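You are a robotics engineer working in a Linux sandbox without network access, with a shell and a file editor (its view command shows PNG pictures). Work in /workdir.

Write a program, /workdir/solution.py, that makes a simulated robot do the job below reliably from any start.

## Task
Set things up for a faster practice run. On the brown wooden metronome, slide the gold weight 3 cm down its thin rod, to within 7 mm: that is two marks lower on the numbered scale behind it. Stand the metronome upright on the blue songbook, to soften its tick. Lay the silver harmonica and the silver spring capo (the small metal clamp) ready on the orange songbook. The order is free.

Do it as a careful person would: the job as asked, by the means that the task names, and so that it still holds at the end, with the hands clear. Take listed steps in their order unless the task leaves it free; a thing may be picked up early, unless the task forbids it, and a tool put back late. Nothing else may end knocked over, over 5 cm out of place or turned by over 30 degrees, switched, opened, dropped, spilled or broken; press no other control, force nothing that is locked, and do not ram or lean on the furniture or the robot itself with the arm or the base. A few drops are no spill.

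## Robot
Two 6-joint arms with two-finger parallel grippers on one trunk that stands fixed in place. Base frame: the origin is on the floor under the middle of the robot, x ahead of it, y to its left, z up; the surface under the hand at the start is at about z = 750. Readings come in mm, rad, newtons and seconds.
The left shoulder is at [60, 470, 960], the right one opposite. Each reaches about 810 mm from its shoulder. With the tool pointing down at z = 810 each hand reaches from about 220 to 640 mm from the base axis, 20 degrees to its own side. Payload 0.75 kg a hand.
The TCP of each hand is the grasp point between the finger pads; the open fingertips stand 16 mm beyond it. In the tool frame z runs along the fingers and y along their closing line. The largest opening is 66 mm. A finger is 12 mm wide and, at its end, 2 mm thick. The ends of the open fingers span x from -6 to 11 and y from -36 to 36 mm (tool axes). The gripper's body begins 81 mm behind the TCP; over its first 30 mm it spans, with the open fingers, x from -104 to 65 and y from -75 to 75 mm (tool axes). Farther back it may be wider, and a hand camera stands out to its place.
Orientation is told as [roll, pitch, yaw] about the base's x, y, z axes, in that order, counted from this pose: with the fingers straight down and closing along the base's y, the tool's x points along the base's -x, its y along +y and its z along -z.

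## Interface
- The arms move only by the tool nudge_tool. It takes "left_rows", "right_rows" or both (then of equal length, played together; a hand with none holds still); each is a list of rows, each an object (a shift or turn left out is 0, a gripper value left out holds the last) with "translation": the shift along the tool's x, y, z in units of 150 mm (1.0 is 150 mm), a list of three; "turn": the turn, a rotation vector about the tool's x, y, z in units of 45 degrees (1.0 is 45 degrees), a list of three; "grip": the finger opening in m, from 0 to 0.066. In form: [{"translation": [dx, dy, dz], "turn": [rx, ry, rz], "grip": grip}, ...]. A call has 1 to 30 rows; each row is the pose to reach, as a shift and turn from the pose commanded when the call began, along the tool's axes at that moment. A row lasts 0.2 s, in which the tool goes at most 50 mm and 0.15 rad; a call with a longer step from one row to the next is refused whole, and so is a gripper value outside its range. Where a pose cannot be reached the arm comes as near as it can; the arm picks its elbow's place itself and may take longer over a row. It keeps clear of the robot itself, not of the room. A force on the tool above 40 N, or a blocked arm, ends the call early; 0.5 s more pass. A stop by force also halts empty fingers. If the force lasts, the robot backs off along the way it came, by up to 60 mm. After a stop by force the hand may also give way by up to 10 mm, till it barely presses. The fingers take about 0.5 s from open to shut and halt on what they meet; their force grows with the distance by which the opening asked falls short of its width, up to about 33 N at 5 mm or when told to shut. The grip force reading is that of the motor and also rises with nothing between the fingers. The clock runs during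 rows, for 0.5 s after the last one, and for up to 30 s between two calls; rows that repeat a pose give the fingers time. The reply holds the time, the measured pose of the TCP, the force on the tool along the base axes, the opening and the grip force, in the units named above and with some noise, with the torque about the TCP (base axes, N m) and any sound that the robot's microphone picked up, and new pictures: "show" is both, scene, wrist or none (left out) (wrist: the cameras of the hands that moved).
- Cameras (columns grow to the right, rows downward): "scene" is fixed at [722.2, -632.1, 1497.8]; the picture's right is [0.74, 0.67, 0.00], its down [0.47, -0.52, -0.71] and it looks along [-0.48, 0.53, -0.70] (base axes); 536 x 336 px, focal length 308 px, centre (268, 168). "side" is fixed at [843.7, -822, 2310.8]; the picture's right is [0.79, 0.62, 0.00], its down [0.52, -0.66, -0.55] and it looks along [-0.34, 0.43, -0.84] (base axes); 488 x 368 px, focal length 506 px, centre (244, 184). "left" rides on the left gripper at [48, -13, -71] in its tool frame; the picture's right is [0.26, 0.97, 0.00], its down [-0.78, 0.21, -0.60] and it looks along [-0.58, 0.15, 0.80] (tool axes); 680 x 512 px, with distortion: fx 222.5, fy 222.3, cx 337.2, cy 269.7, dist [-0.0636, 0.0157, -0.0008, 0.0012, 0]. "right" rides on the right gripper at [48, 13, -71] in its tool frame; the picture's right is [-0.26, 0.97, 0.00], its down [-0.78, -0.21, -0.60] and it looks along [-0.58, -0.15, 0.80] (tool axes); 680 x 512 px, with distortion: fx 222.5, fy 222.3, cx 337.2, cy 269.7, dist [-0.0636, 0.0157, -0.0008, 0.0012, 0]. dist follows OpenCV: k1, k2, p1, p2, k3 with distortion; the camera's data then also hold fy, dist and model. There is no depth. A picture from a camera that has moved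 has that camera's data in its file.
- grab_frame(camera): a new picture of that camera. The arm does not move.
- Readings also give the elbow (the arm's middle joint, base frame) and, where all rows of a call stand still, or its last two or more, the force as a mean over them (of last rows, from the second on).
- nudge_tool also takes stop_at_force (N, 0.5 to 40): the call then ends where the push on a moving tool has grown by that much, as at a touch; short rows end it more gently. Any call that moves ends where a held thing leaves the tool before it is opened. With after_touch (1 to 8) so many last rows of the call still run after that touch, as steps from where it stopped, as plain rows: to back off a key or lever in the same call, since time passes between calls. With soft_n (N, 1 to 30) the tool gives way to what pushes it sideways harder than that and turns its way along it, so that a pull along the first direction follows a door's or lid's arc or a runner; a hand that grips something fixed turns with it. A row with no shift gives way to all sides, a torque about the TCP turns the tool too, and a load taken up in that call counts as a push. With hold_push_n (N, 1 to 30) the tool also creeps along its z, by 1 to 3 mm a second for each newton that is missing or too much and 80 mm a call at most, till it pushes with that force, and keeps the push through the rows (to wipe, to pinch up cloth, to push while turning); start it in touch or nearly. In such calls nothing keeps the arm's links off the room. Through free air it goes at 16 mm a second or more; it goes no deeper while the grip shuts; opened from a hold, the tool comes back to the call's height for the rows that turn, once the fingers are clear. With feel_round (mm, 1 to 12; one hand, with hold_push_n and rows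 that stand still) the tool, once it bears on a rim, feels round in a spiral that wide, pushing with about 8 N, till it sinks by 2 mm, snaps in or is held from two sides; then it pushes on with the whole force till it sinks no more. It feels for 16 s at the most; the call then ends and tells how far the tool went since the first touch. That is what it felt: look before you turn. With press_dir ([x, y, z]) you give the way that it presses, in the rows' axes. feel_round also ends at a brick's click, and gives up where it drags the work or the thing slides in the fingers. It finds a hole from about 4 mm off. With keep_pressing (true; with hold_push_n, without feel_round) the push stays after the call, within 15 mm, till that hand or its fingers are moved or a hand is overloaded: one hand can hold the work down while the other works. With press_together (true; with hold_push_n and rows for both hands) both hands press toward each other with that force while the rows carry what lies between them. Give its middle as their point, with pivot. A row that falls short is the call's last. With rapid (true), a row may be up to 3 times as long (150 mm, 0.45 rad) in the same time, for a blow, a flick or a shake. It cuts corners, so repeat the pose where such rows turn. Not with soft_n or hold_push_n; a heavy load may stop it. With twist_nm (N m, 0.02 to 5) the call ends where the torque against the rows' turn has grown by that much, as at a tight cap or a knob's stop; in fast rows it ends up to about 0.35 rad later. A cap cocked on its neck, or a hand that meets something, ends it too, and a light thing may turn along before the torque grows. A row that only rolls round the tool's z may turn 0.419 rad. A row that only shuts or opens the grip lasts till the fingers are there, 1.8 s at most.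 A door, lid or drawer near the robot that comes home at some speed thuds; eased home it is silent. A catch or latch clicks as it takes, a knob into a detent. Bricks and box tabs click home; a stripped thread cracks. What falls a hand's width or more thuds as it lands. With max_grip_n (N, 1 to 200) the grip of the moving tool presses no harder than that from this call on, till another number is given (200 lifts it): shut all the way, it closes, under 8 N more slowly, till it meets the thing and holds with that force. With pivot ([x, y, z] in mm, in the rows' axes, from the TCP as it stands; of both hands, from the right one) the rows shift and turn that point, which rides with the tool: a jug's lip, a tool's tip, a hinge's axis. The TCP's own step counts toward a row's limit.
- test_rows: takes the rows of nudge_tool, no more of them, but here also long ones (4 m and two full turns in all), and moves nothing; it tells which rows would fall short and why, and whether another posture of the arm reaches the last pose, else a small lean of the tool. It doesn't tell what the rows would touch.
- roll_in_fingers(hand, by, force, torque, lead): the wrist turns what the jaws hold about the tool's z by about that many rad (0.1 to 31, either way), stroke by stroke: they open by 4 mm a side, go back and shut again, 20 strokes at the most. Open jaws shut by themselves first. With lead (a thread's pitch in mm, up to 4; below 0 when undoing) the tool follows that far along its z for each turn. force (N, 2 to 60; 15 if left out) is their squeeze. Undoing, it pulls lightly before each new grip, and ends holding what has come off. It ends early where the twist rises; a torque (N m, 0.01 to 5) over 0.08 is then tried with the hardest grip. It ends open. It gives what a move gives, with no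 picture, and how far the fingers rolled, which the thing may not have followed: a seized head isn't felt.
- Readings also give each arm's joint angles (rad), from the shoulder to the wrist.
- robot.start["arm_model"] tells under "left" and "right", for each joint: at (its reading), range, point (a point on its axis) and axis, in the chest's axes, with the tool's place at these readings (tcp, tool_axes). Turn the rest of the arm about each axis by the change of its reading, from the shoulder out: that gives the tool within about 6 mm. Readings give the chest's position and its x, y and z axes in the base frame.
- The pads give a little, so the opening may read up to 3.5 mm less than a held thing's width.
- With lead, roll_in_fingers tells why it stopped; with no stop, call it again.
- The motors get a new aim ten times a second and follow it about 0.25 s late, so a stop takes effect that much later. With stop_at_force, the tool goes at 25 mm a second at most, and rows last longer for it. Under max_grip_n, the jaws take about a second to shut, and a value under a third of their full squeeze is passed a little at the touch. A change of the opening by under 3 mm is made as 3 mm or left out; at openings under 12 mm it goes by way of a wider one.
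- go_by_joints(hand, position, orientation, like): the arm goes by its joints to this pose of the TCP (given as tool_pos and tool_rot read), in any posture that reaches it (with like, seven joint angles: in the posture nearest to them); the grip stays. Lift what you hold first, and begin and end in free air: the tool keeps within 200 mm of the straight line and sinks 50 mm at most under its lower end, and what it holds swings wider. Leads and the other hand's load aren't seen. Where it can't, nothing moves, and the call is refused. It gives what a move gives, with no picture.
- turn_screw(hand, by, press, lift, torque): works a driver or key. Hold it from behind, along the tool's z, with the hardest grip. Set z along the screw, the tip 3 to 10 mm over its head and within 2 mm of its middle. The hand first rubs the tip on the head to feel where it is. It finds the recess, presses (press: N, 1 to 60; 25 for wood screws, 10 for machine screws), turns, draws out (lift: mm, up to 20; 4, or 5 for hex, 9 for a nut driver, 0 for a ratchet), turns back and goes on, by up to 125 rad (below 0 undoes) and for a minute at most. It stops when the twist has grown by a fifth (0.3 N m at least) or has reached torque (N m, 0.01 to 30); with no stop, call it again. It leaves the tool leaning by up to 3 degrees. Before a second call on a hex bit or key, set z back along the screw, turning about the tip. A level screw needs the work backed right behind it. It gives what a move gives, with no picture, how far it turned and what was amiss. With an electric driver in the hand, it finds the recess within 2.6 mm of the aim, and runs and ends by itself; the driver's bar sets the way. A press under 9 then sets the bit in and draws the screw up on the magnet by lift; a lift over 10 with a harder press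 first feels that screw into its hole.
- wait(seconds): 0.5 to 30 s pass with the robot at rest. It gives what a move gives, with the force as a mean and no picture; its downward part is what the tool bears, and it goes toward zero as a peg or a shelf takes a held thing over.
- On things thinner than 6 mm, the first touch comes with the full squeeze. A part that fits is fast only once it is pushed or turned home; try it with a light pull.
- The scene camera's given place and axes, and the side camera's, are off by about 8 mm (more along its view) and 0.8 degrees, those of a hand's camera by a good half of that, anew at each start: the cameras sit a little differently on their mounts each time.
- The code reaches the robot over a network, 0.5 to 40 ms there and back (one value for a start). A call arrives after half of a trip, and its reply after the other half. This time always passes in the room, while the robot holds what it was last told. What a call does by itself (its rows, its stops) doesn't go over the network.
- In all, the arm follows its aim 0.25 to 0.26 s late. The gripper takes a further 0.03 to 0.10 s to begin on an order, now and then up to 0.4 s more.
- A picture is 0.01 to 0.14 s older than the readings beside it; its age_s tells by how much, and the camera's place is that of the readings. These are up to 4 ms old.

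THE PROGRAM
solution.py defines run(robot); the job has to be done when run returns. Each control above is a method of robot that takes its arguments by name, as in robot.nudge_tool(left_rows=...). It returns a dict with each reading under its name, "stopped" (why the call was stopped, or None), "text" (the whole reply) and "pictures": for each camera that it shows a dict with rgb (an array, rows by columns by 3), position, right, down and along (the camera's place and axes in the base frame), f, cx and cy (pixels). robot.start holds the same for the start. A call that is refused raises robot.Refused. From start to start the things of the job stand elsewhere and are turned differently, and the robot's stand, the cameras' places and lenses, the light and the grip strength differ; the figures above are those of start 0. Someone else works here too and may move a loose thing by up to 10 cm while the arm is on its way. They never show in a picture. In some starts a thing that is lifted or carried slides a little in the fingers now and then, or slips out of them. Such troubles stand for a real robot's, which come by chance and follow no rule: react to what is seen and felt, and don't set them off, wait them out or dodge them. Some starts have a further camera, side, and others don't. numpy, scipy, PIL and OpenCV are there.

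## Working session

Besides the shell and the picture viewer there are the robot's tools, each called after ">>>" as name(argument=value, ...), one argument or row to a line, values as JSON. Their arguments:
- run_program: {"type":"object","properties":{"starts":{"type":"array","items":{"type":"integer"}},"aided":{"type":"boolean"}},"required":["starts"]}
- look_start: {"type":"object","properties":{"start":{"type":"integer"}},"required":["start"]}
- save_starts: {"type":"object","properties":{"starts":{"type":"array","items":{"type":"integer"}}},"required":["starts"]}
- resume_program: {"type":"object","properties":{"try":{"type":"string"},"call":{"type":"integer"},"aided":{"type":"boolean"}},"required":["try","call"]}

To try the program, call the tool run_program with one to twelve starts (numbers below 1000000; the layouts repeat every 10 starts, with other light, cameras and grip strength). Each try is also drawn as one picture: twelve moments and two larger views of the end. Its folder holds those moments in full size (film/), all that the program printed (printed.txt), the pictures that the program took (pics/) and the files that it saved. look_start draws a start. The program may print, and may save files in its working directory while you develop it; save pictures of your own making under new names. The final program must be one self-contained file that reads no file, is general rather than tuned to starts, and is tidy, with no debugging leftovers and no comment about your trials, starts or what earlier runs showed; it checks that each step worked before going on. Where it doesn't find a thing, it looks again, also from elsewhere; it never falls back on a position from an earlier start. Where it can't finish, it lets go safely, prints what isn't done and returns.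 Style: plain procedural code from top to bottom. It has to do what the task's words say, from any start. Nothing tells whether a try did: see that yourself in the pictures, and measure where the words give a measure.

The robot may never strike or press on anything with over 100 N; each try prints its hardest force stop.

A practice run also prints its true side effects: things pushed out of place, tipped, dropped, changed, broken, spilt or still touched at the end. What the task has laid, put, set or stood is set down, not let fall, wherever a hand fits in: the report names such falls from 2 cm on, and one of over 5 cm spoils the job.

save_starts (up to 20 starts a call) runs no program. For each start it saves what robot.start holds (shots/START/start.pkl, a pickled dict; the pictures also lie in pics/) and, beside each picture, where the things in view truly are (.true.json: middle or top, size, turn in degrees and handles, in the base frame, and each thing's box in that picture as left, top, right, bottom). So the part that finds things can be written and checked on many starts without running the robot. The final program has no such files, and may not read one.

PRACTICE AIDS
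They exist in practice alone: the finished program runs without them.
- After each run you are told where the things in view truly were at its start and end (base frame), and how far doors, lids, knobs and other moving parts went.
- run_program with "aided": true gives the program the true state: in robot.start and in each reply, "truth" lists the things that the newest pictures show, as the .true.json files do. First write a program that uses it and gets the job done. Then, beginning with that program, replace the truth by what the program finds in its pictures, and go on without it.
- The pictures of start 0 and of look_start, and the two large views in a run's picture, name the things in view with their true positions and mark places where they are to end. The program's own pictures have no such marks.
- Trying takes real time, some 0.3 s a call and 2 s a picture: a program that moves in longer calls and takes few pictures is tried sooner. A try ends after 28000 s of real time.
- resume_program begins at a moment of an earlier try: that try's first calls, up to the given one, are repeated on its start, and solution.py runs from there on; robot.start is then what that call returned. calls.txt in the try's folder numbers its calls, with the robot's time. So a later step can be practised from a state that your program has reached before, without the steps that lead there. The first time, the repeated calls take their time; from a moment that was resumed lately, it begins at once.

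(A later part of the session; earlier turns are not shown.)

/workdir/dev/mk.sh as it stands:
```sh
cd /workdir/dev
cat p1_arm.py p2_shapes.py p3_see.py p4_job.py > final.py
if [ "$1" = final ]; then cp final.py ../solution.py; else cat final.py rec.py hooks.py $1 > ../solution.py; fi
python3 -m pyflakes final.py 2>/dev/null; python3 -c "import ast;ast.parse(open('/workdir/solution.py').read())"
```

>>> run_program(
  starts=[130,241,352,463,574,685,796,807,918,1029],
)

```text
start 130: the program ran to its end; ended at 422 s after 200 calls; force stops 0; side effects: none; picture: runs/013_start130/film.png
truly, at the start (base frame, mm): harmonica middle [469.0, -384.0, 760.0], turned 39.0 degrees; songbook middle [440.0, -120.0, 756.0], turned -90.0 degrees; metronome weight middle [329.0, 340.0, 893.0], slid to -0.0 (shut -45.0, open 15.0); metronome middle [356.0, 350.0, 861.0], turned -69.0 degrees; songbook middle [453.0, 66.0, 756.0], turned -83.0 degrees; ukulele capo middle [344.0, -355.0, 755.0], turned -165.0 degrees; metronome winding key middle [388.0, 287.0, 800.0], turned to 0.0 degrees (shut 0.0, open 2880.0); metronome pendulum middle [329.0, 340.0, 779.0], turned to 0.0 degrees (shut -32.0, open 32.0); capo lever middle [320.0, -368.0, 755.0], turned to 0.0 degrees (shut 0.0, open -24.0); spruce ukulele a string middle [673.0, -97.0, 816.0], slid to 0.0 (shut 0.0, open 3.0); spruce ukulele e string middle [684.0, -97.0, 816.0], slid to 0.0 (shut 0.0, open 3.0); spruce ukulele c string middle [695.0, -97.0, 816.0], slid to 0.0 (shut 0.0, open 3.0); spruce ukulele g string middle [706.0, -97.0, 816.0], slid to 0.0 (shut 0.0, open 3.0); spruce ukulele middle [690.0, -89.0, 787.0], turned 180.0 degrees; spruce ukulele a string tuning peg middle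 [648.0, -327.0, 774.0], turned to 0.0 degrees (shut 0.0, open 360.0)
truly, at the end (base frame, mm): harmonica middle [479.0, -120.0, 772.0], turned 90.0 degrees; songbook middle [437.0, -120.0, 756.0], turned -90.0 degrees; metronome weight middle [446.0, 96.0, 876.0], slid to -28.7 (shut -45.0, open 15.0); metronome middle [454.0, 68.0, 873.0], turned -164.0 degrees; songbook middle [453.0, 66.0, 756.0], turned -83.0 degrees; ukulele capo middle [402.0, -104.0, 767.0], turned -94.0 degrees; instrument cleaner spray trigger middle [694.0, 560.0, 930.0], turned to -0.0 degrees (shut 0.0, open 20.0); capo lever middle [407.0, -132.0, 767.0], turned to 0.0 degrees (shut 0.0, open -24.0)
truly, parts that move: metronome weight slides from -45 (shut) to 15 (open) mm: -0 at the start, -28.7 to 0.2 on the way, -28.7 at the end; metronome winding key turns from 0 (shut) to 2880 (open) degrees: 0 at the start, 0 to 0 on the way, 0 at the end; metronome pendulum turns from -32 (shut) to 32 (open) degrees: 0 at the start, -0.8 to 0.2 on the way, -0 at the end; capo lever turns from 0 (shut) to -24 (open) degrees: 0 at the start, 0 to 0 on the way, 0 at the end; spruce ukulele a string slides from 0 (shut) to 3 (open) mm: 0 at the start, 0 to 0 on the way, 0 at the end; spruce ukulele e string slides from 0 (shut) to 3 (open) mm: 0 at the start, 0 to 0 on the way, 0 at the end; spruce ukulele c string slides from 0 (shut) to 3 (open) mm: 0 at the start, 0 to 0 on the way, 0 at the end; spruce ukulele g string slides from 0 (shut) to 3 (open) mm: 0 at the start, 0 to 0 on the way, 0 at the end
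Done.

start 241: the program ran to its end; ended at 393 s after 184 calls; force stops 0; side effects: none; picture: runs/013_start241/film.png
truly, at the start (base frame, mm): harmonica middle [471.0, -329.0, 760.0], turned 64.0 degrees; songbook middle [403.0, -155.0, 756.0], turned 94.0 degrees; metronome middle [386.0, 251.0, 861.0], turned -81.0 degrees; songbook middle [450.0, 80.0, 756.0], turned -90.0 degrees; ukulele capo middle [353.0, -376.0, 755.0], turned -65.0 degrees; metronome winding key middle [405.0, 184.0, 800.0], turned to 0.0 degrees (shut 0.0, open 2880.0); capo lever middle [370.0, -398.0, 755.0], turned to 0.0 degrees (shut 0.0, open -24.0); spruce ukulele a string middle [673.0, -97.0, 816.0], slid to 0.0 (shut 0.0, open 3.0); spruce ukulele e string middle [684.0, -97.0, 816.0], slid to 0.0 (shut 0.0, open 3.0); spruce ukulele c string middle [695.0, -97.0, 816.0], slid to 0.0 (shut 0.0, open 3.0)
truly, at the end (base frame, mm): harmonica middle [443.0, -149.0, 772.0], turned 94.0 degrees; songbook middle [403.0, -155.0, 756.0], turned 94.0 degrees; metronome weight middle [422.0, 82.0, 874.0], slid to -31.0 (shut -45.0, open 15.0); metronome middle [451.0, 82.0, 873.0], turned -90.0 degrees; songbook middle [450.0, 80.0, 756.0], turned -90.0 degrees; ukulele capo middle [365.0, -142.0, 767.0], turned -89.0 degrees; capo lever middle [372.0, -170.0, 767.0], turned to 0.0 degrees (shut 0.0, open -24.0)
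truly, parts that move: metronome winding key turns from 0 (shut) to 2880 (open) degrees: 0 at the start, 0 to 0 on the way, 0 at the end; capo lever turns from 0 (shut) to -24 (open) degrees: 0 at the start, 0 to 0 on the way, 0 at the end; spruce ukulele a string slides from 0 (shut) to 3 (open) mm: 0 at the start, 0 to 0 on the way, 0 at the end; spruce ukulele e string slides from 0 (shut) to 3 (open) mm: 0 at the start, 0 to 0 on the way, 0 at the end; spruce ukulele c string slides from 0 (shut) to 3 (open) mm: 0 at the start, 0 to 0 on the way, 0 at the end; spruce ukulele g string slides from 0 (shut) to 3 (open) mm: 0 at the start, 0 to 0 on the way, 0 at the end; spruce ukulele a string tuning peg turns from 0 (shut) to 360 (open) degrees: 0 at the start, 0 to 0 on the way, 0 at the end; spruce ukulele e string tuning peg turns from 0 (shut) to 360 (open) degrees: 0 at the start, 0 to 0 on the way, 0 at the end
Done.

start 352: the program ran to its end; ended at 410 s after 195 calls; force stops 0; side effects: none; picture: runs/013_start352/film.png
truly, at the start (base frame, mm): harmonica middle [543.0, -265.0, 760.0], turned -127.0 degrees; songbook middle [455.0, -120.0, 756.0], turned 87.0 degrees; metronome weight middle [486.0, 396.0, 893.0], slid to -0.0 (shut -45.0, open 15.0); metronome middle [457.0, 391.0, 861.0], turned 99.0 degrees; songbook middle [502.0, 129.0, 756.0], turned 101.0 degrees; ukulele capo middle [384.0, -279.0, 755.0], turned 101.0 degrees; metronome pendulum middle [486.0, 396.0, 779.0], turned to -0.0 degrees (shut -32.0, open 32.0); metronome winding key middle [438.0, 459.0, 800.0], turned to 0.0 degrees (shut 0.0, open 2880.0); capo lever middle [372.0, -253.0, 755.0], turned to 0.0 degrees (shut 0.0, open -24.0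)
truly, at the end (base frame, mm): harmonica middle [496.0, -123.0, 772.0], turned -93.0 degrees; songbook middle [455.0, -120.0, 756.0], turned 87.0 degrees; metronome weight middle [497.0, 156.0, 876.0], slid to -28.3 (shut -45.0, open 15.0); metronome middle [503.0, 128.0, 873.0], turned -169.0 degrees; songbook middle [502.0, 129.0, 756.0], turned 101.0 degrees; ukulele capo middle [410.0, -135.0, 767.0], turned 85.0 degrees
truly, parts that move: metronome weight slides from -45 (shut) to 15 (open) mm: -0 at the start, -28.4 to -0 on the way, -28.3 at the end; metronome pendulum turns from -32 (shut) to 32 (open) degrees: -0 at the start, -0.3 to 2.1 on the way, 1 at the end; metronome winding key turns from 0 (shut) to 2880 (open) degrees: 0 at the start, 0 to 0 on the way, 0 at the end; capo lever turns from 0 (shut) to -24 (open) degrees: 0 at the start, 0 to 0 on the way, 0 at the end; spruce ukulele a string slides from 0 (shut) to 3 (open) mm: 0 at the start, 0 to 0 on the way, 0 at the end; spruce ukulele e string slides from 0 (shut) to 3 (open) mm: 0 at the start, 0 to 0 on the way, 0 at the end; spruce ukulele c string slides from 0 (shut) to 3 (open) mm: 0 at the start, 0 to 0 on the way, 0 at the end; spruce ukulele g string slides from 0 (shut) to 3 (open) mm: 0 at the start, 0 to 0 on the way, 0 at the end
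Done.

start 463: the program ran to its end; ended at 410 s after 190 calls; force stops 0; side effects: none; picture: runs/013_start463/film.png
truly, at the start (base frame, mm): harmonica middle [395.0, -390.0, 760.0], turned 94.0 degrees; songbook middle [356.0, -142.0, 756.0], turned -99.0 degrees; metronome weight middle [358.0, 307.0, 893.0], slid to -0.0 (shut -45.0, open 15.0); metronome middle [330.0, 299.0, 861.0], turned 106.0 degrees; songbook middle [384.0, 42.0, 756.0], turned -91.0 degrees; ukulele capo middle [304.0, -424.0, 755.0], turned 54.0 degrees; metronome pendulum middle [358.0, 307.0, 779.0], turned to -0.0 degrees (shut -32.0, open 32.0); metronome winding key middle [303.0, 364.0, 800.0], turned to 0.0 degrees (shut 0.0, open 2880.0); spruce ukulele a string middle [623.0, -147.0, 816.0], slid to 0.0 (shut 0.0, open 3.0); spruce ukulele e string middle [634.0, -147.0, 816.0], slid to 0.0 (shut 0.0, open 3.0); spruce ukulele c string middle [645.0, -147.0, 816.0], slid to 0.0 (shut 0.0, open 3.0); spruce ukulele g string middle [656.0, -147.0, 816.0], slid to 0.0 (shut 0.0, open 3.0); capo lever middle [314.0, -398.0, 755.0], turned to 0.0 degrees (shut 0.0, open -24.0); spruce ukulele middle [640.0, -139.0, 787.0], turned 180.0 degrees
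truly, at the end (base frame, mm): harmonica middle [392.0, -146.0, 772.0], turned 83.0 degrees; songbook middle [354.0, -141.0, 756.0], turned -98.0 degrees; metronome weight middle [384.0, 70.0, 874.0], slid to -30.6 (shut -45.0, open 15.0); metronome middle [384.0, 41.0, 873.0], turned 179.0 degrees; songbook middle [384.0, 42.0, 756.0], turned -91.0 degrees; ukulele capo middle [307.0, -155.0, 767.0], turned 79.0 degrees; spruce ukulele a string tuning peg middle [598.0, -377.0, 774.0], turned to 0.0 degrees (shut 0.0, open 360.0); spruce ukulele e string tuning peg middle [598.0, -411.0, 765.0], turned to 0.0 degrees (shut 0.0, open 360.0); instrument cleaner spray middle [650.0, 480.0, 862.0], turned -78.0 degrees; capo lever middle [306.0, -127.0, 767.0], turned to 0.0 degrees (shut 0.0, open -24.0)
truly, parts that move: metronome weight slides from -45 (shut) to 15 (open) mm: -0 at the start, -30.6 to 0.1 on the way, -30.6 at the end; metronome pendulum turns from -32 (shut) to 32 (open) degrees: -0 at the start, -0.9 to 0.7 on the way, 0.5 at the end; metronome winding key turns from 0 (shut) to 2880 (open) degrees: 0 at the start, 0 to 0 on the way, 0 at the end; spruce ukulele a string slides from 0 (shut) to 3 (open) mm: 0 at the start, 0 to 0 on the way, 0 at the end; spruce ukulele e string slides from 0 (shut) to 3 (open) mm: 0 at the start, 0 to 0 on the way, 0 at the end; spruce ukulele c string slides from 0 (shut) to 3 (open) mm: 0 at the start, 0 to 0 on the way, 0 at the end; spruce ukulele g string slides from 0 (shut) to 3 (open) mm: 0 at the start, 0 to 0 on the way, 0 at the end; capo lever turns from 0 (shut) to -24 (open) degrees: 0 at the start, 0 to 0 on the way, 0 at the end
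Done.

start 574: the program ran to its end; ended at 403 s after 183 calls; force stops 0; side effects: none; picture: runs/013_start574/film.png
truly, at the start (base frame, mm): harmonica middle [450.0, -316.0, 760.0], turned 40.0 degrees; songbook middle [404.0, -139.0, 756.0], turned 91.0 degrees; metronome weight middle [334.0, 259.0, 893.0], slid to -0.0 (shut -45.0, open 15.0); metronome middle [363.0, 262.0, 861.0], turned -85.0 degrees; songbook middle [331.0, 77.0, 756.0], turned 87.0 degrees; ukulele capo middle [307.0, -337.0, 755.0], turned -150.0 degrees; metronome winding key middle [377.0, 193.0, 800.0], turned to 0.0 degrees (shut 0.0, open 2880.0); metronome pendulum middle [334.0, 259.0, 779.0], turned to -0.0 degrees (shut -32.0, open 32.0); capo lever middle [286.0, -356.0, 755.0], turned to 0.0 degrees (shut 0.0, open -24.0); spruce ukulele a string middle [623.0, -97.0, 816.0], slid to 0.0 (shut 0.0, open 3.0); spruce ukulele e string middle [634.0, -97.0, 816.0], slid to 0.0 (shut 0.0, open 3.0); spruce ukulele c string middle [645.0, -97.0, 816.0], slid to 0.0 (shut 0.0, open 3.0); spruce ukulele g string middle [656.0, -97.0, 816.0], slid to 0.0 (shut 0.0, open 3.0); spruce ukulele a string tuning peg middle [598.0, -327.0, 774.0], turned to 0.0 degrees (shut 0.0, open 360.0); spruce ukulele middle [640.0, -89.0, 787.0], turned 180.0 degrees
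truly, at the end (base frame, mm): harmonica middle [450.0, -140.0, 772.0], turned 92.0 degrees; songbook middle [412.0, -138.0, 756.0], turned 91.0 degrees; metronome weight middle [300.0, 78.0, 873.0], slid to -31.3 (shut -45.0, open 15.0); metronome middle [330.0, 77.0, 873.0], turned -91.0 degrees; songbook middle [331.0, 77.0, 756.0], turned 87.0 degrees; ukulele capo middle [375.0, -126.0, 767.0], turned -88.0 degrees; capo lever middle [382.0, -154.0, 767.0], turned to 0.0 degrees (shut 0.0, open -24.0); instrument cleaner spray middle [650.0, 530.0, 862.0], turned -78.0 degrees; spruce ukulele e string tuning peg middle [598.0, -361.0, 765.0], turned to 0.0 degrees (shut 0.0, open 360.0); spruce ukulele a string tuning peg middle [598.0, -327.0, 774.0], turned to 0.0 degrees (shut 0.0, open 360.0)
truly, parts that move: metronome weight slides from -45 (shut) to 15 (open) mm: -0 at the start, -31.3 to -0 on the way, -31.3 at the end; metronome winding key turns from 0 (shut) to 2880 (open) degrees: 0 at the start, 0 to 0 on the way, 0 at the end; metronome pendulum turns from -32 (shut) to 32 (open) degrees: -0 at the start, -1.8 to 0.4 on the way, 0 at the end; capo lever turns from 0 (shut) to -24 (open) degrees: 0 at the start, 0 to 0 on the way, 0 at the end; spruce ukulele a string slides from 0 (shut) to 3 (open) mm: 0 at the start, 0 to 0 on the way, 0 at the end; spruce ukulele e string slides from 0 (shut) to 3 (open) mm: 0 at the start, 0 to 0 on the way, 0 at the end; spruce ukulele c string slides from 0 (shut) to 3 (open) mm: 0 at the start, 0 to 0 on the way, 0 at the end; spruce ukulele g string slides from 0 (shut) to 3 (open) mm: 0 at the start, 0 to 0 on the way, 0 at the end
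Done.

start 685: the program ran to its end; ended at 423 s after 206 calls; force stops 0; side effects: none; picture: runs/013_start685/film.png
truly, at the start (base frame, mm): harmonica middle [448.0, -348.0, 760.0], turned -160.0 degrees; songbook middle [390.0, -76.0, 756.0], turned -105.0 degrees; metronome weight middle [477.0, 408.0, 893.0], slid to -0.0 (shut -45.0, open 15.0); metronome middle [506.0, 409.0, 861.0], turned -88.0 degrees; songbook middle [406.0, 114.0, 756.0], turned 90.0 degrees; ukulele capo middle [417.0, -249.0, 755.0], turned 37.0 degrees; metronome winding key middle [517.0, 339.0, 800.0], turned to 0.0 degrees (shut 0.0, open 2880.0); metronome pendulum middle [477.0, 408.0, 779.0], turned to -0.0 degrees (shut -32.0, open 32.0); capo lever middle [435.0, -228.0, 755.0], turned to 0.0 degrees (shut 0.0, open -24.0); spruce ukulele a string middle [673.0, -47.0, 816.0], slid to 0.0 (shut 0.0, open 3.0); spruce ukulele e string middle [684.0, -47.0, 816.0], slid to 0.0 (shut 0.0, open 3.0); spruce ukulele c string middle [695.0, -47.0, 816.0], slid to 0.0 (shut 0.0, open 3.0); spruce ukulele g string middle [706.0, -47.0, 816.0], slid to 0.0 (shut 0.0, open 3.0); spruce ukulele middle [690.0, -39.0, 787.0], turned 180.0 degrees; spruce ukulele a string tuning peg middle [648.0, -277.0, 774.0], turned to 0.0 degrees (shut 0.0, open 360.0); instrument cleaner spray middle [700.0, 580.0, 862.0], turned -78.0 degrees
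truly, at the end (base frame, mm): harmonica middle [431.0, -86.0, 772.0], turned -105.0 degrees; songbook middle [390.0, -77.0, 756.0], turned -105.0 degrees; metronome weight middle [376.0, 114.0, 874.0], slid to -31.1 (shut -45.0, open 15.0); metronome middle [405.0, 114.0, 873.0], turned -90.0 degrees; songbook middle [406.0, 114.0, 756.0], turned 90.0 degrees; ukulele capo middle [343.0, -82.0, 767.0], turned 74.0 degrees; metronome pendulum middle [376.0, 114.0, 791.0], turned to 0.3 degrees (shut -32.0, open 32.0)
truly, parts that move: metronome weight slides from -45 (shut) to 15 (open) mm: -0 at the start, -31.1 to -0 on the way, -31.1 at the end; metronome winding key turns from 0 (shut) to 2880 (open) degrees: 0 at the start, 0 to 0 on the way, 0 at the end; metronome pendulum turns from -32 (shut) to 32 (open) degrees: -0 at the start, -1.3 to 0.3 on the way, 0.3 at the end; capo lever turns from 0 (shut) to -24 (open) degrees: 0 at the start, 0 to 0 on the way, 0 at the end; spruce ukulele a string slides from 0 (shut) to 3 (open) mm: 0 at the start, 0 to 0 on the way, 0 at the end; spruce ukulele e string slides from 0 (shut) to 3 (open) mm: 0 at the start, 0 to 0 on the way, 0 at the end; spruce ukulele c string slides from 0 (shut) to 3 (open) mm: 0 at the start, 0 to 0 on the way, 0 at the end; spruce ukulele g string slides from 0 (shut) to 3 (open) mm: 0 at the start, 0 to 0 on the way, 0 at the end
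Done.

start 796: the program ran to its end; ended at 392 s after 182 calls; force stops 0; side effects: none; picture: runs/013_start796/film.png
truly, at the start (base frame, mm): harmonica middle [474.0, -321.0, 760.0], turned -60.0 degrees; songbook middle [355.0, -156.0, 756.0], turned -95.0 degrees; metronome weight middle [446.0, 277.0, 893.0], slid to -0.0 (shut -45.0, open 15.0); metronome middle [475.0, 277.0, 861.0], turned -90.0 degrees; songbook middle [411.0, 63.0, 756.0], turned 98.0 degrees; ukulele capo middle [336.0, -420.0, 755.0], turned 39.0 degrees; metronome winding key middle [483.0, 207.0, 800.0], turned to 0.0 degrees (shut 0.0, open 2880.0); metronome pendulum middle [446.0, 277.0, 779.0], turned to -0.0 degrees (shut -32.0, open 32.0); capo lever middle [353.0, -398.0, 755.0], turned to 0.0 degrees (shut 0.0, open -24.0); spruce ukulele a string middle [623.0, -147.0, 816.0], slid to 0.0 (shut 0.0, open 3.0); spruce ukulele e string middle [634.0, -147.0, 816.0], slid to 0.0 (shut 0.0, open 3.0); spruce ukulele c string middle [645.0, -147.0, 816.0], slid to 0.0 (shut 0.0, open 3.0); spruce ukulele g string middle [656.0, -147.0, 816.0], slid to 0.0 (shut 0.0, open 3.0)
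truly, at the end (base frame, mm): harmonica middle [397.0, -160.0, 772.0], turned -95.0 degrees; songbook middle [360.0, -157.0, 756.0], turned -95.0 degrees; metronome weight middle [382.0, 59.0, 876.0], slid to -29.1 (shut -45.0, open 15.0); metronome middle [411.0, 63.0, 873.0], turned -82.0 degrees; songbook middle [411.0, 63.0, 756.0], turned 98.0 degrees; ukulele capo middle [315.0, -169.0, 767.0], turned 82.0 degrees; spruce ukulele a string tuning peg middle [598.0, -377.0, 774.0], turned to 0.0 degrees (shut 0.0, open 360.0); spruce ukulele e string tuning peg middle [598.0, -411.0, 765.0], turned to 0.0 degrees (shut 0.0, open 360.0); instrument cleaner spray middle [650.0, 480.0, 862.0], turned -78.0 degrees; capo lever middle [313.0, -140.0, 767.0], turned to 0.0 degrees (shut 0.0, open -24.0)
truly, parts that move: metronome weight slides from -45 (shut) to 15 (open) mm: -0 at the start, -29.1 to -0 on the way, -29.1 at the end; metronome winding key turns from 0 (shut) to 2880 (open) degrees: 0 at the start, 0 to 0 on the way, 0 at the end; metronome pendulum turns from -32 (shut) to 32 (open) degrees: -0 at the start, -1 to 0.8 on the way, -0.3 at the end; capo lever turns from 0 (shut) to -24 (open) degrees: 0 at the start, 0 to 0 on the way, 0 at the end; spruce ukulele a string slides from 0 (shut) to 3 (open) mm: 0 at the start, 0 to 0 on the way, 0 at the end; spruce ukulele e string slides from 0 (shut) to 3 (open) mm: 0 at the start, 0 to 0 on the way, 0 at the end; spruce ukulele c string slides from 0 (shut) to 3 (open) mm: 0 at the start, 0 to 0 on the way, 0 at the end; spruce ukulele g string slides from 0 (shut) to 3 (open) mm: 0 at the start, 0 to 0 on the way, 0 at the end
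Done.

start 807: the program ran to its end; ended at 354 s after 174 calls; force stops 0; side effects: none; picture: runs/013_start807/film.png
truly, at the start (base frame, mm): harmonica middle [364.0, -372.0, 760.0], turned 38.0 degrees; songbook middle [440.0, -120.0, 756.0], turned -90.0 degrees; metronome weight middle [426.0, 314.0, 893.0], slid to -0.0 (shut -45.0, open 15.0); metronome middle [451.0, 299.0, 861.0], turned -121.0 degrees; songbook middle [397.0, 87.0, 756.0], turned 115.0 degrees; ukulele capo middle [346.0, -270.0, 755.0], turned -80.0 degrees; metronome winding key middle [423.0, 235.0, 800.0], turned to 0.0 degrees (shut 0.0, open 2880.0); metronome pendulum middle [427.0, 314.0, 779.0], turned to -0.0 degrees (shut -32.0, open 32.0); capo lever middle [357.0, -296.0, 755.0], turned to 0.0 degrees (shut 0.0, open -24.0)
truly, at the end (base frame, mm): harmonica middle [482.0, -120.0, 772.0], turned 90.0 degrees; songbook middle [442.0, -120.0, 756.0], turned -90.0 degrees; metronome weight middle [369.0, 74.0, 874.0], slid to -30.2 (shut -45.0, open 15.0); metronome middle [395.0, 86.0, 873.0], turned -65.0 degrees; songbook middle [397.0, 87.0, 756.0], turned 115.0 degrees; ukulele capo middle [405.0, -104.0, 767.0], turned -93.0 degrees; instrument cleaner spray trigger middle [694.0, 560.0, 930.0], turned to -0.0 degrees (shut 0.0, open 20.0); capo lever middle [410.0, -131.0, 767.0], turned to 0.0 degrees (shut 0.0, open -24.0)
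truly, parts that move: metronome weight slides from -45 (shut) to 15 (open) mm: -0 at the start, -30.2 to -0 on the way, -30.2 at the end; metronome winding key turns from 0 (shut) to 2880 (open) degrees: 0 at the start, 0 to 0 on the way, 0 at the end; metronome pendulum turns from -32 (shut) to 32 (open) degrees: -0 at the start, -1.4 to 1 on the way, -0.5 at the end; capo lever turns from 0 (shut) to -24 (open) degrees: 0 at the start, 0 to 0 on the way, 0 at the end; instrument cleaner spray trigger turns from 0 (shut) to 20 (open) degrees: -0 at the start, -0 to -0 on the way, -0 at the end; spruce ukulele a string slides from 0 (shut) to 3 (open) mm: 0 at the start, 0 to 0 on the way, 0 at the end; spruce ukulele e string slides from 0 (shut) to 3 (open) mm: 0 at the start, 0 to 0 on the way, 0 at the end; spruce ukulele c string slides from 0 (shut) to 3 (open) mm: 0 at the start, 0 to 0 on the way, 0 at the end
Done.

start 918: the program ran to its end; ended at 420 s after 198 calls; force stops 0; side effects: none; picture: runs/013_start918/film.png
truly, at the start (base frame, mm): harmonica middle [445.0, -248.0, 760.0], turned 112.0 degrees; songbook middle [351.0, -100.0, 756.0], turned 88.0 degrees; metronome weight middle [326.0, 367.0, 893.0], slid to -0.0 (shut -45.0, open 15.0); metronome middle [355.0, 366.0, 861.0], turned -91.0 degrees; songbook middle [352.0, 108.0, 756.0], turned -80.0 degrees; ukulele capo middle [321.0, -281.0, 755.0], turned -78.0 degrees; metronome winding key middle [362.0, 296.0, 800.0], turned to 0.0 degrees (shut 0.0, open 2880.0); metronome pendulum middle [326.0, 367.0, 779.0], turned to -0.0 degrees (shut -32.0, open 32.0); capo lever middle [334.0, -307.0, 755.0], turned to 0.0 degrees (shut 0.0, open -24.0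); spruce ukulele a string middle [623.0, -47.0, 816.0], slid to 0.0 (shut 0.0, open 3.0); spruce ukulele e string middle [634.0, -47.0, 816.0], slid to 0.0 (shut 0.0, open 3.0); spruce ukulele c string middle [645.0, -47.0, 816.0], slid to 0.0 (shut 0.0, open 3.0); spruce ukulele g string middle [656.0, -47.0, 816.0], slid to 0.0 (shut 0.0, open 3.0); spruce ukulele a string tuning peg middle [598.0, -277.0, 774.0], turned to 0.0 degrees (shut 0.0, open 360.0); spruce ukulele middle [640.0, -39.0, 787.0], turned 180.0 degrees; spruce ukulele e string tuning peg middle [598.0, -311.0, 765.0], turned to 0.0 degrees (shut 0.0, open 360.0)
truly, at the end (base frame, mm): harmonica middle [391.0, -102.0, 772.0], turned 87.0 degrees; songbook middle [351.0, -100.0, 756.0], turned 88.0 degrees; metronome weight middle [327.0, 102.0, 875.0], slid to -29.4 (shut -45.0, open 15.0); metronome middle [356.0, 107.0, 873.0], turned -80.0 degrees; songbook middle [352.0, 108.0, 756.0], turned -80.0 degrees; ukulele capo middle [315.0, -85.0, 767.0], turned -94.0 degrees; instrument cleaner spray trigger middle [644.0, 610.0, 930.0], turned to -0.0 degrees (shut 0.0, open 20.0); spruce ukulele e string tuning peg middle [598.0, -311.0, 765.0], turned to 0.0 degrees (shut 0.0, open 360.0); metronome pendulum middle [327.0, 102.0, 791.0], turned to -0.1 degrees (shut -32.0, open 32.0); instrument cleaner spray middle [650.0, 580.0, 862.0], turned -78.0 degrees; spruce ukulele a string tuning peg middle [598.0, -277.0, 774.0], turned to 0.0 degrees (shut 0.0, open 360.0); capo lever middle [320.0, -113.0, 767.0], turned to 0.0 degrees (shut 0.0, open -24.0)
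truly, parts that move: metronome weight slides from -45 (shut) to 15 (open) mm: -0 at the start, -29.4 to -0 on the way, -29.4 at the end; metronome winding key turns from 0 (shut) to 2880 (open) degrees: 0 at the start, 0 to 0 on the way, 0 at the end; metronome pendulum turns from -32 (shut) to 32 (open) degrees: -0 at the start, -1.7 to 0.3 on the way, -0.1 at the end; capo lever turns from 0 (shut) to -24 (open) degrees: 0 at the start, 0 to 0 on the way, 0 at the end; spruce ukulele a string slides from 0 (shut) to 3 (open) mm: 0 at the start, 0 to 0 on the way, 0 at the end; spruce ukulele e string slides from 0 (shut) to 3 (open) mm: 0 at the start, 0 to 0 on the way, 0 at the end; spruce ukulele c string slides from 0 (shut) to 3 (open) mm: 0 at the start, 0 to 0 on the way, 0 at the end; spruce ukulele g string slides from 0 (shut) to 3 (open) mm: 0 at the start, 0 to 0 on the way, 0 at the end
Done.

start 1029: the program ran to its end; ended at 361 s after 177 calls; force stops 0; side effects: none; picture: runs/013_start1029/film.png
truly, at the start (base frame, mm): harmonica middle [401.0, -328.0, 760.0], turned 89.0 degrees; songbook middle [466.0, -142.0, 756.0], turned 4.0 degrees; metronome weight middle [369.0, 336.0, 893.0], slid to -0.0 (shut -45.0, open 15.0); metronome middle [397.0, 328.0, 861.0], turned -106.0 degrees; songbook middle [464.0, 69.0, 756.0], turned -82.0 degrees; ukulele capo middle [331.0, -356.0, 755.0], turned -77.0 degrees; metronome winding key middle [386.0, 258.0, 800.0], turned to 0.0 degrees (shut 0.0, open 2880.0); metronome pendulum middle [369.0, 336.0, 779.0], turned to -0.0 degrees (shut -32.0, open 32.0); capo lever middle [343.0, -382.0, 755.0], turned to 0.0 degrees (shut 0.0, open -24.0); spruce ukulele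 a string middle [673.0, -97.0, 816.0], slid to 0.0 (shut 0.0, open 3.0); spruce ukulele e string middle [684.0, -97.0, 816.0], slid to 0.0 (shut 0.0, open 3.0); spruce ukulele c string middle [695.0, -97.0, 816.0], slid to 0.0 (shut 0.0, open 3.0); spruce ukulele g string middle [706.0, -97.0, 816.0], slid to 0.0 (shut 0.0, open 3.0); spruce ukulele middle [690.0, -89.0, 787.0], turned 180.0 degrees
truly, at the end (base frame, mm): harmonica middle [464.0, -98.0, 772.0], turned -176.0 degrees; songbook middle [467.0, -138.0, 756.0], turned 4.0 degrees; metronome weight middle [458.0, 99.0, 874.0], slid to -31.0 (shut -45.0, open 15.0); metronome middle [465.0, 71.0, 873.0], turned -163.0 degrees; songbook middle [464.0, 69.0, 756.0], turned -82.0 degrees; ukulele capo middle [452.0, -179.0, 767.0], turned 1.0 degrees; capo lever middle [479.0, -173.0, 767.0], turned to 0.0 degrees (shut 0.0, open -24.0)
truly, parts that move: metronome weight slides from -45 (shut) to 15 (open) mm: -0 at the start, -31 to -0 on the way, -31 at the end; metronome winding key turns from 0 (shut) to 2880 (open) degrees: 0 at the start, 0 to 0 on the way, 0 at the end; metronome pendulum turns from -32 (shut) to 32 (open) degrees: -0 at the start, -0.8 to 1.1 on the way, -0.7 at the end; capo lever turns from 0 (shut) to -24 (open) degrees: 0 at the start, 0 to 0 on the way, 0 at the end; spruce ukulele a string slides from 0 (shut) to 3 (open) mm: 0 at the start, 0 to 0 on the way, 0 at the end; spruce ukulele e string slides from 0 (shut) to 3 (open) mm: 0 at the start, 0 to 0 on the way, 0 at the end; spruce ukulele c string slides from 0 (shut) to 3 (open) mm: 0 at the start, 0 to 0 on the way, 0 at the end; spruce ukulele g string slides from 0 (shut) to 3 (open) mm: 0 at the start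, 0 to 0 on the way, 0 at the end
Done.
```

```bash
cd /workdir/runs; ls 013_start130; head -c 600 013_start130/calls.txt; echo; grep -il "left the tool\|thud\|stopped" 013*/calls.txt 013*/printed.txt; for d in 013*; do echo -n "$d $(ls $d/pics | grep -c png) | "; done
```

```text
calls.txt
film
film.png
pics
printed.txt
solution.py
1 2.4 s nudge_tool
2 3.3 s nudge_tool
3 4.5 s nudge_tool
4 5.2 s nudge_tool
5 9.2 s nudge_tool
6 9.9 s nudge_tool
7 13.0 s nudge_tool
8 13.7 s nudge_tool
9 17.1 s nudge_tool
10 17.9 s nudge_tool
11 21.0 s nudge_tool
12 21.8 s nudge_tool
13 25.2 s nudge_tool
14 26.0 s nudge_tool
15 30.3 s nudge_tool
16 31.1 s nudge_tool
17 34.8 s nudge_tool
18 35.6 s nudge_tool
19 39.4 s nudge_tool
20 40.2 s nudge_tool
21 46.3 s nudge_tool
22 50.6 s nudge_tool
23 51.4 s nudge_tool
24 60.1 s nudge_tool
25 61.5 s nudge_tool
26 62.2 s nudge_tool
27 65.9 s nudge_tool
28 66.7 s nudge_tool
29 70.3 s nudge_tool
30 71.
013_start1029 56 | 013_start130 63 | 013_start241 61 | 013_start352 63 | 013_start463 62 | 013_start574 62 | 013_start685 65 | 013_start796 63 | 013_start807 56 | 013_start918 66 | 
```

View /workdir/runs/013_start685/film.png

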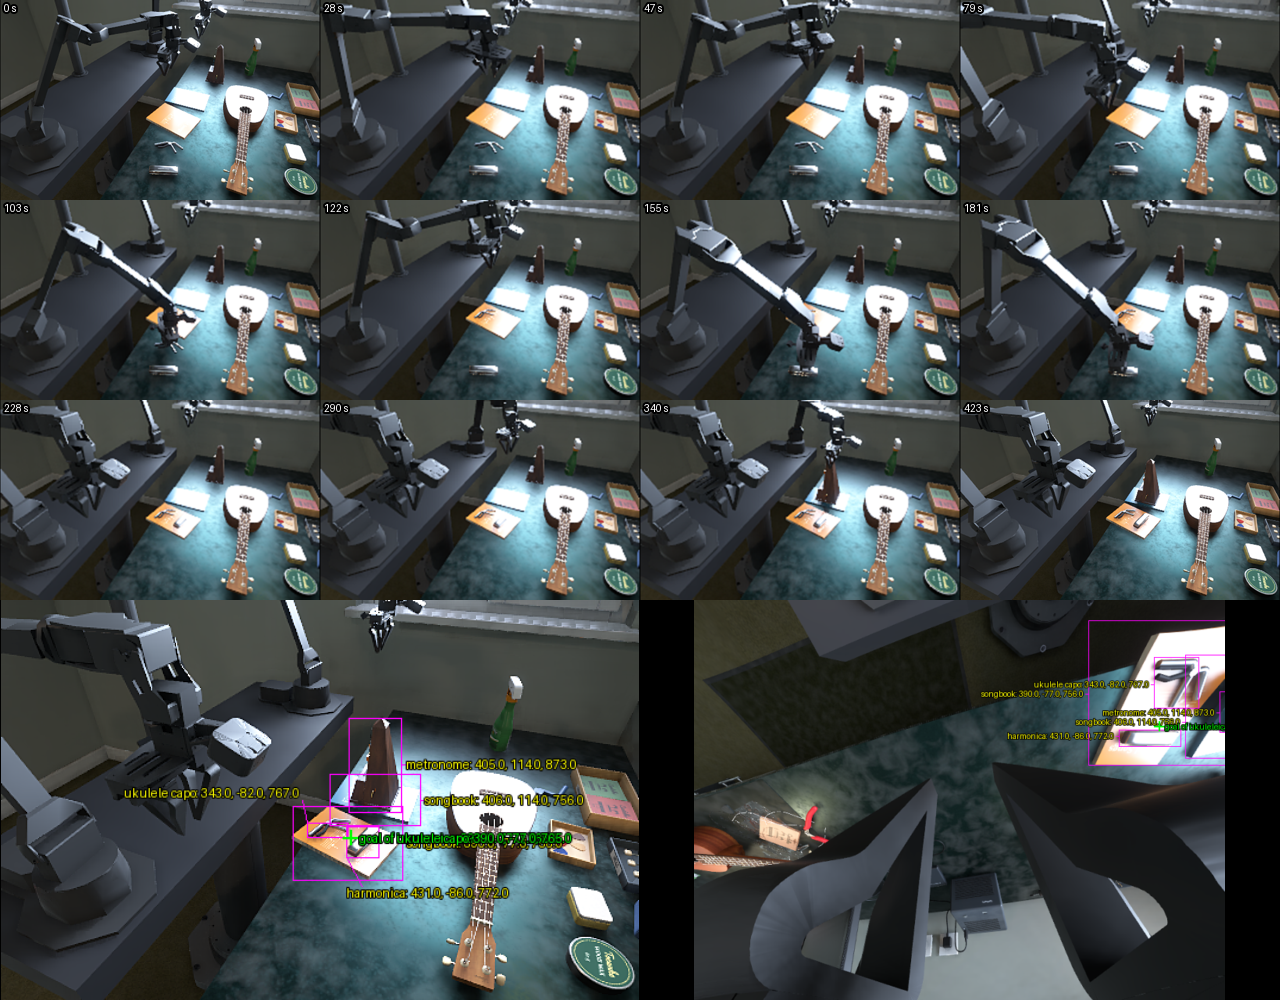

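```bash
cd /workdir/runs/013_start685; ls pics | grep png | tr '\n' ' '; cd /workdir/dev; python3 - <<'E'
import cv2,glob,numpy as np
fs=sorted(glob.glob('/workdir/runs/013_start685/pics/*.png'))
fs=[f for f in fs if 'scene' not in f and 'side' not in f]
print(len(fs))
sel=fs[20:36]+fs[44:48]
ims=[]
for f in sel:
    im=cv2.resize(cv2.imread(f)[:400],(340,200),interpolation=cv2.INTER_AREA); cv2.putText(im,f.split('/')[-1],(3,12),0,.45,(0,255,0)); ims.append(im)
cv2.imwrite('/workdir/view/a.png',np.vstack([np.hstack(ims[i:i+4]) for i in range(0,20,4)]))
E
```

```text
000_left.png 000_right.png 000_scene.png 000_side.png 004_right.png 007_right.png 010_right.png 013_right.png 015_right.png 018_right.png 020_right.png 023_right.png 026_right.png 028_right.png 031_right.png 035_right.png 040_right.png 043_right.png 045_right.png 050_right.png 052_right.png 058_right.png 076_right.png 078_right.png 081_right.png 084_right.png 090_right.png 095_right.png 105_right.png 108_right.png 110_right.png 114_right.png 120_right.png 124_right.png 141_right.png 144_right.png 146_right.png 150_left.png 152_left.png 155_left.png 157_left.png 159_left.png 162_left.png 164_left.png 166_left.png 169_left.png 172_left.png 176_left.png 178_left.png 181_left.png 184_left.png 186_left.png 190_left.png 206_left.png 208_left.png 212_left.png 215_left.png 219_left.png 224_left.png 231_left.png 234_left.png 236_left.png 240_right.png 242_right.png 244_right.png 63
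```

View /workdir/view/a.png

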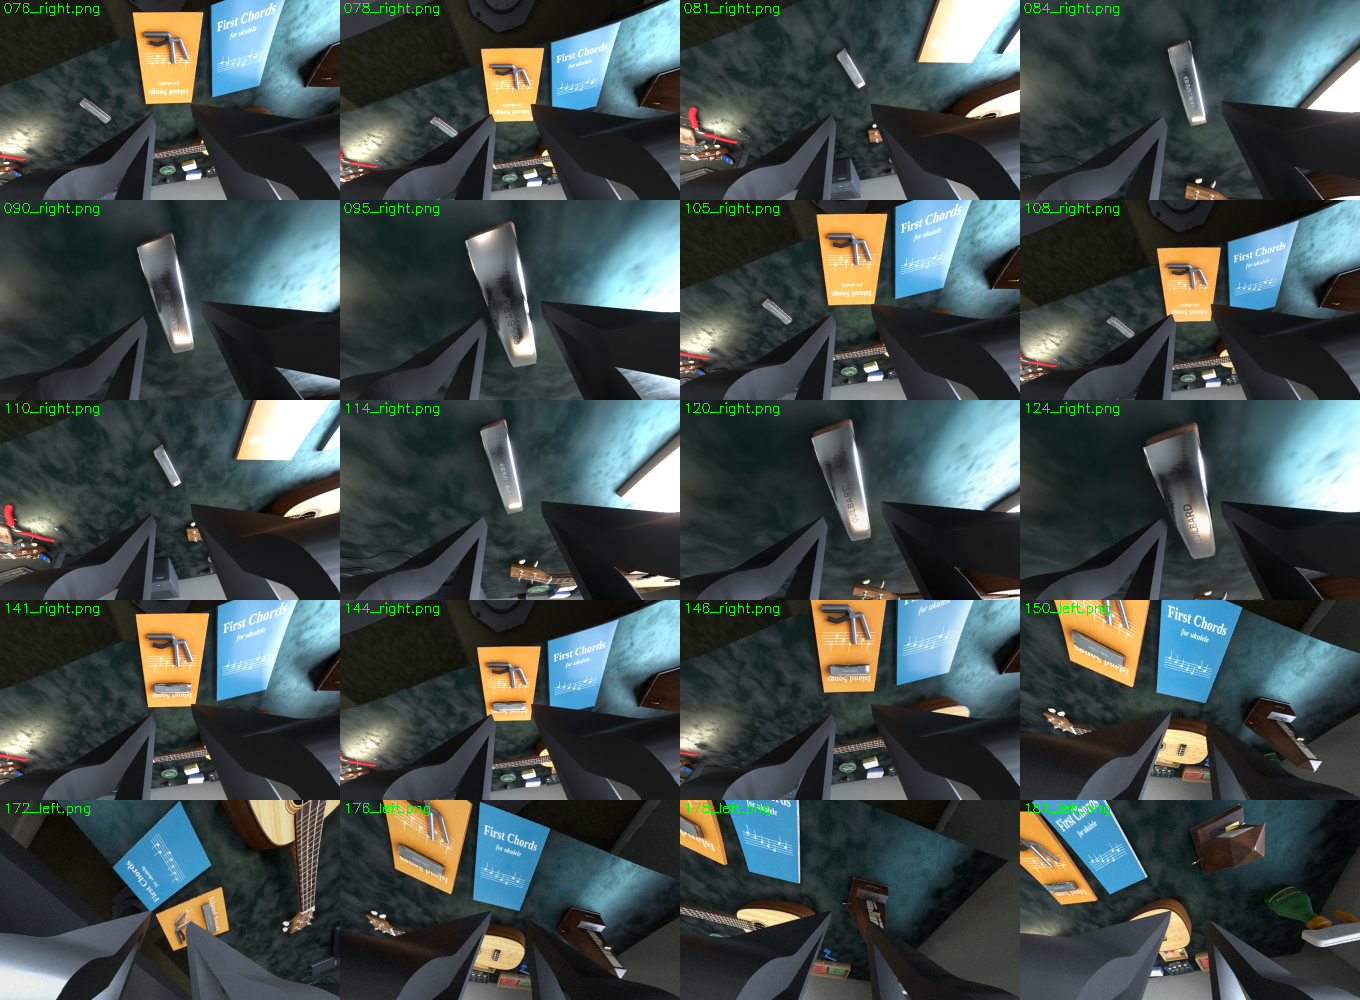

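```bash
cd /workdir/dev; cp ../solution.py final_0b83.py; sh mk.sh
```

```text
(no output)
```

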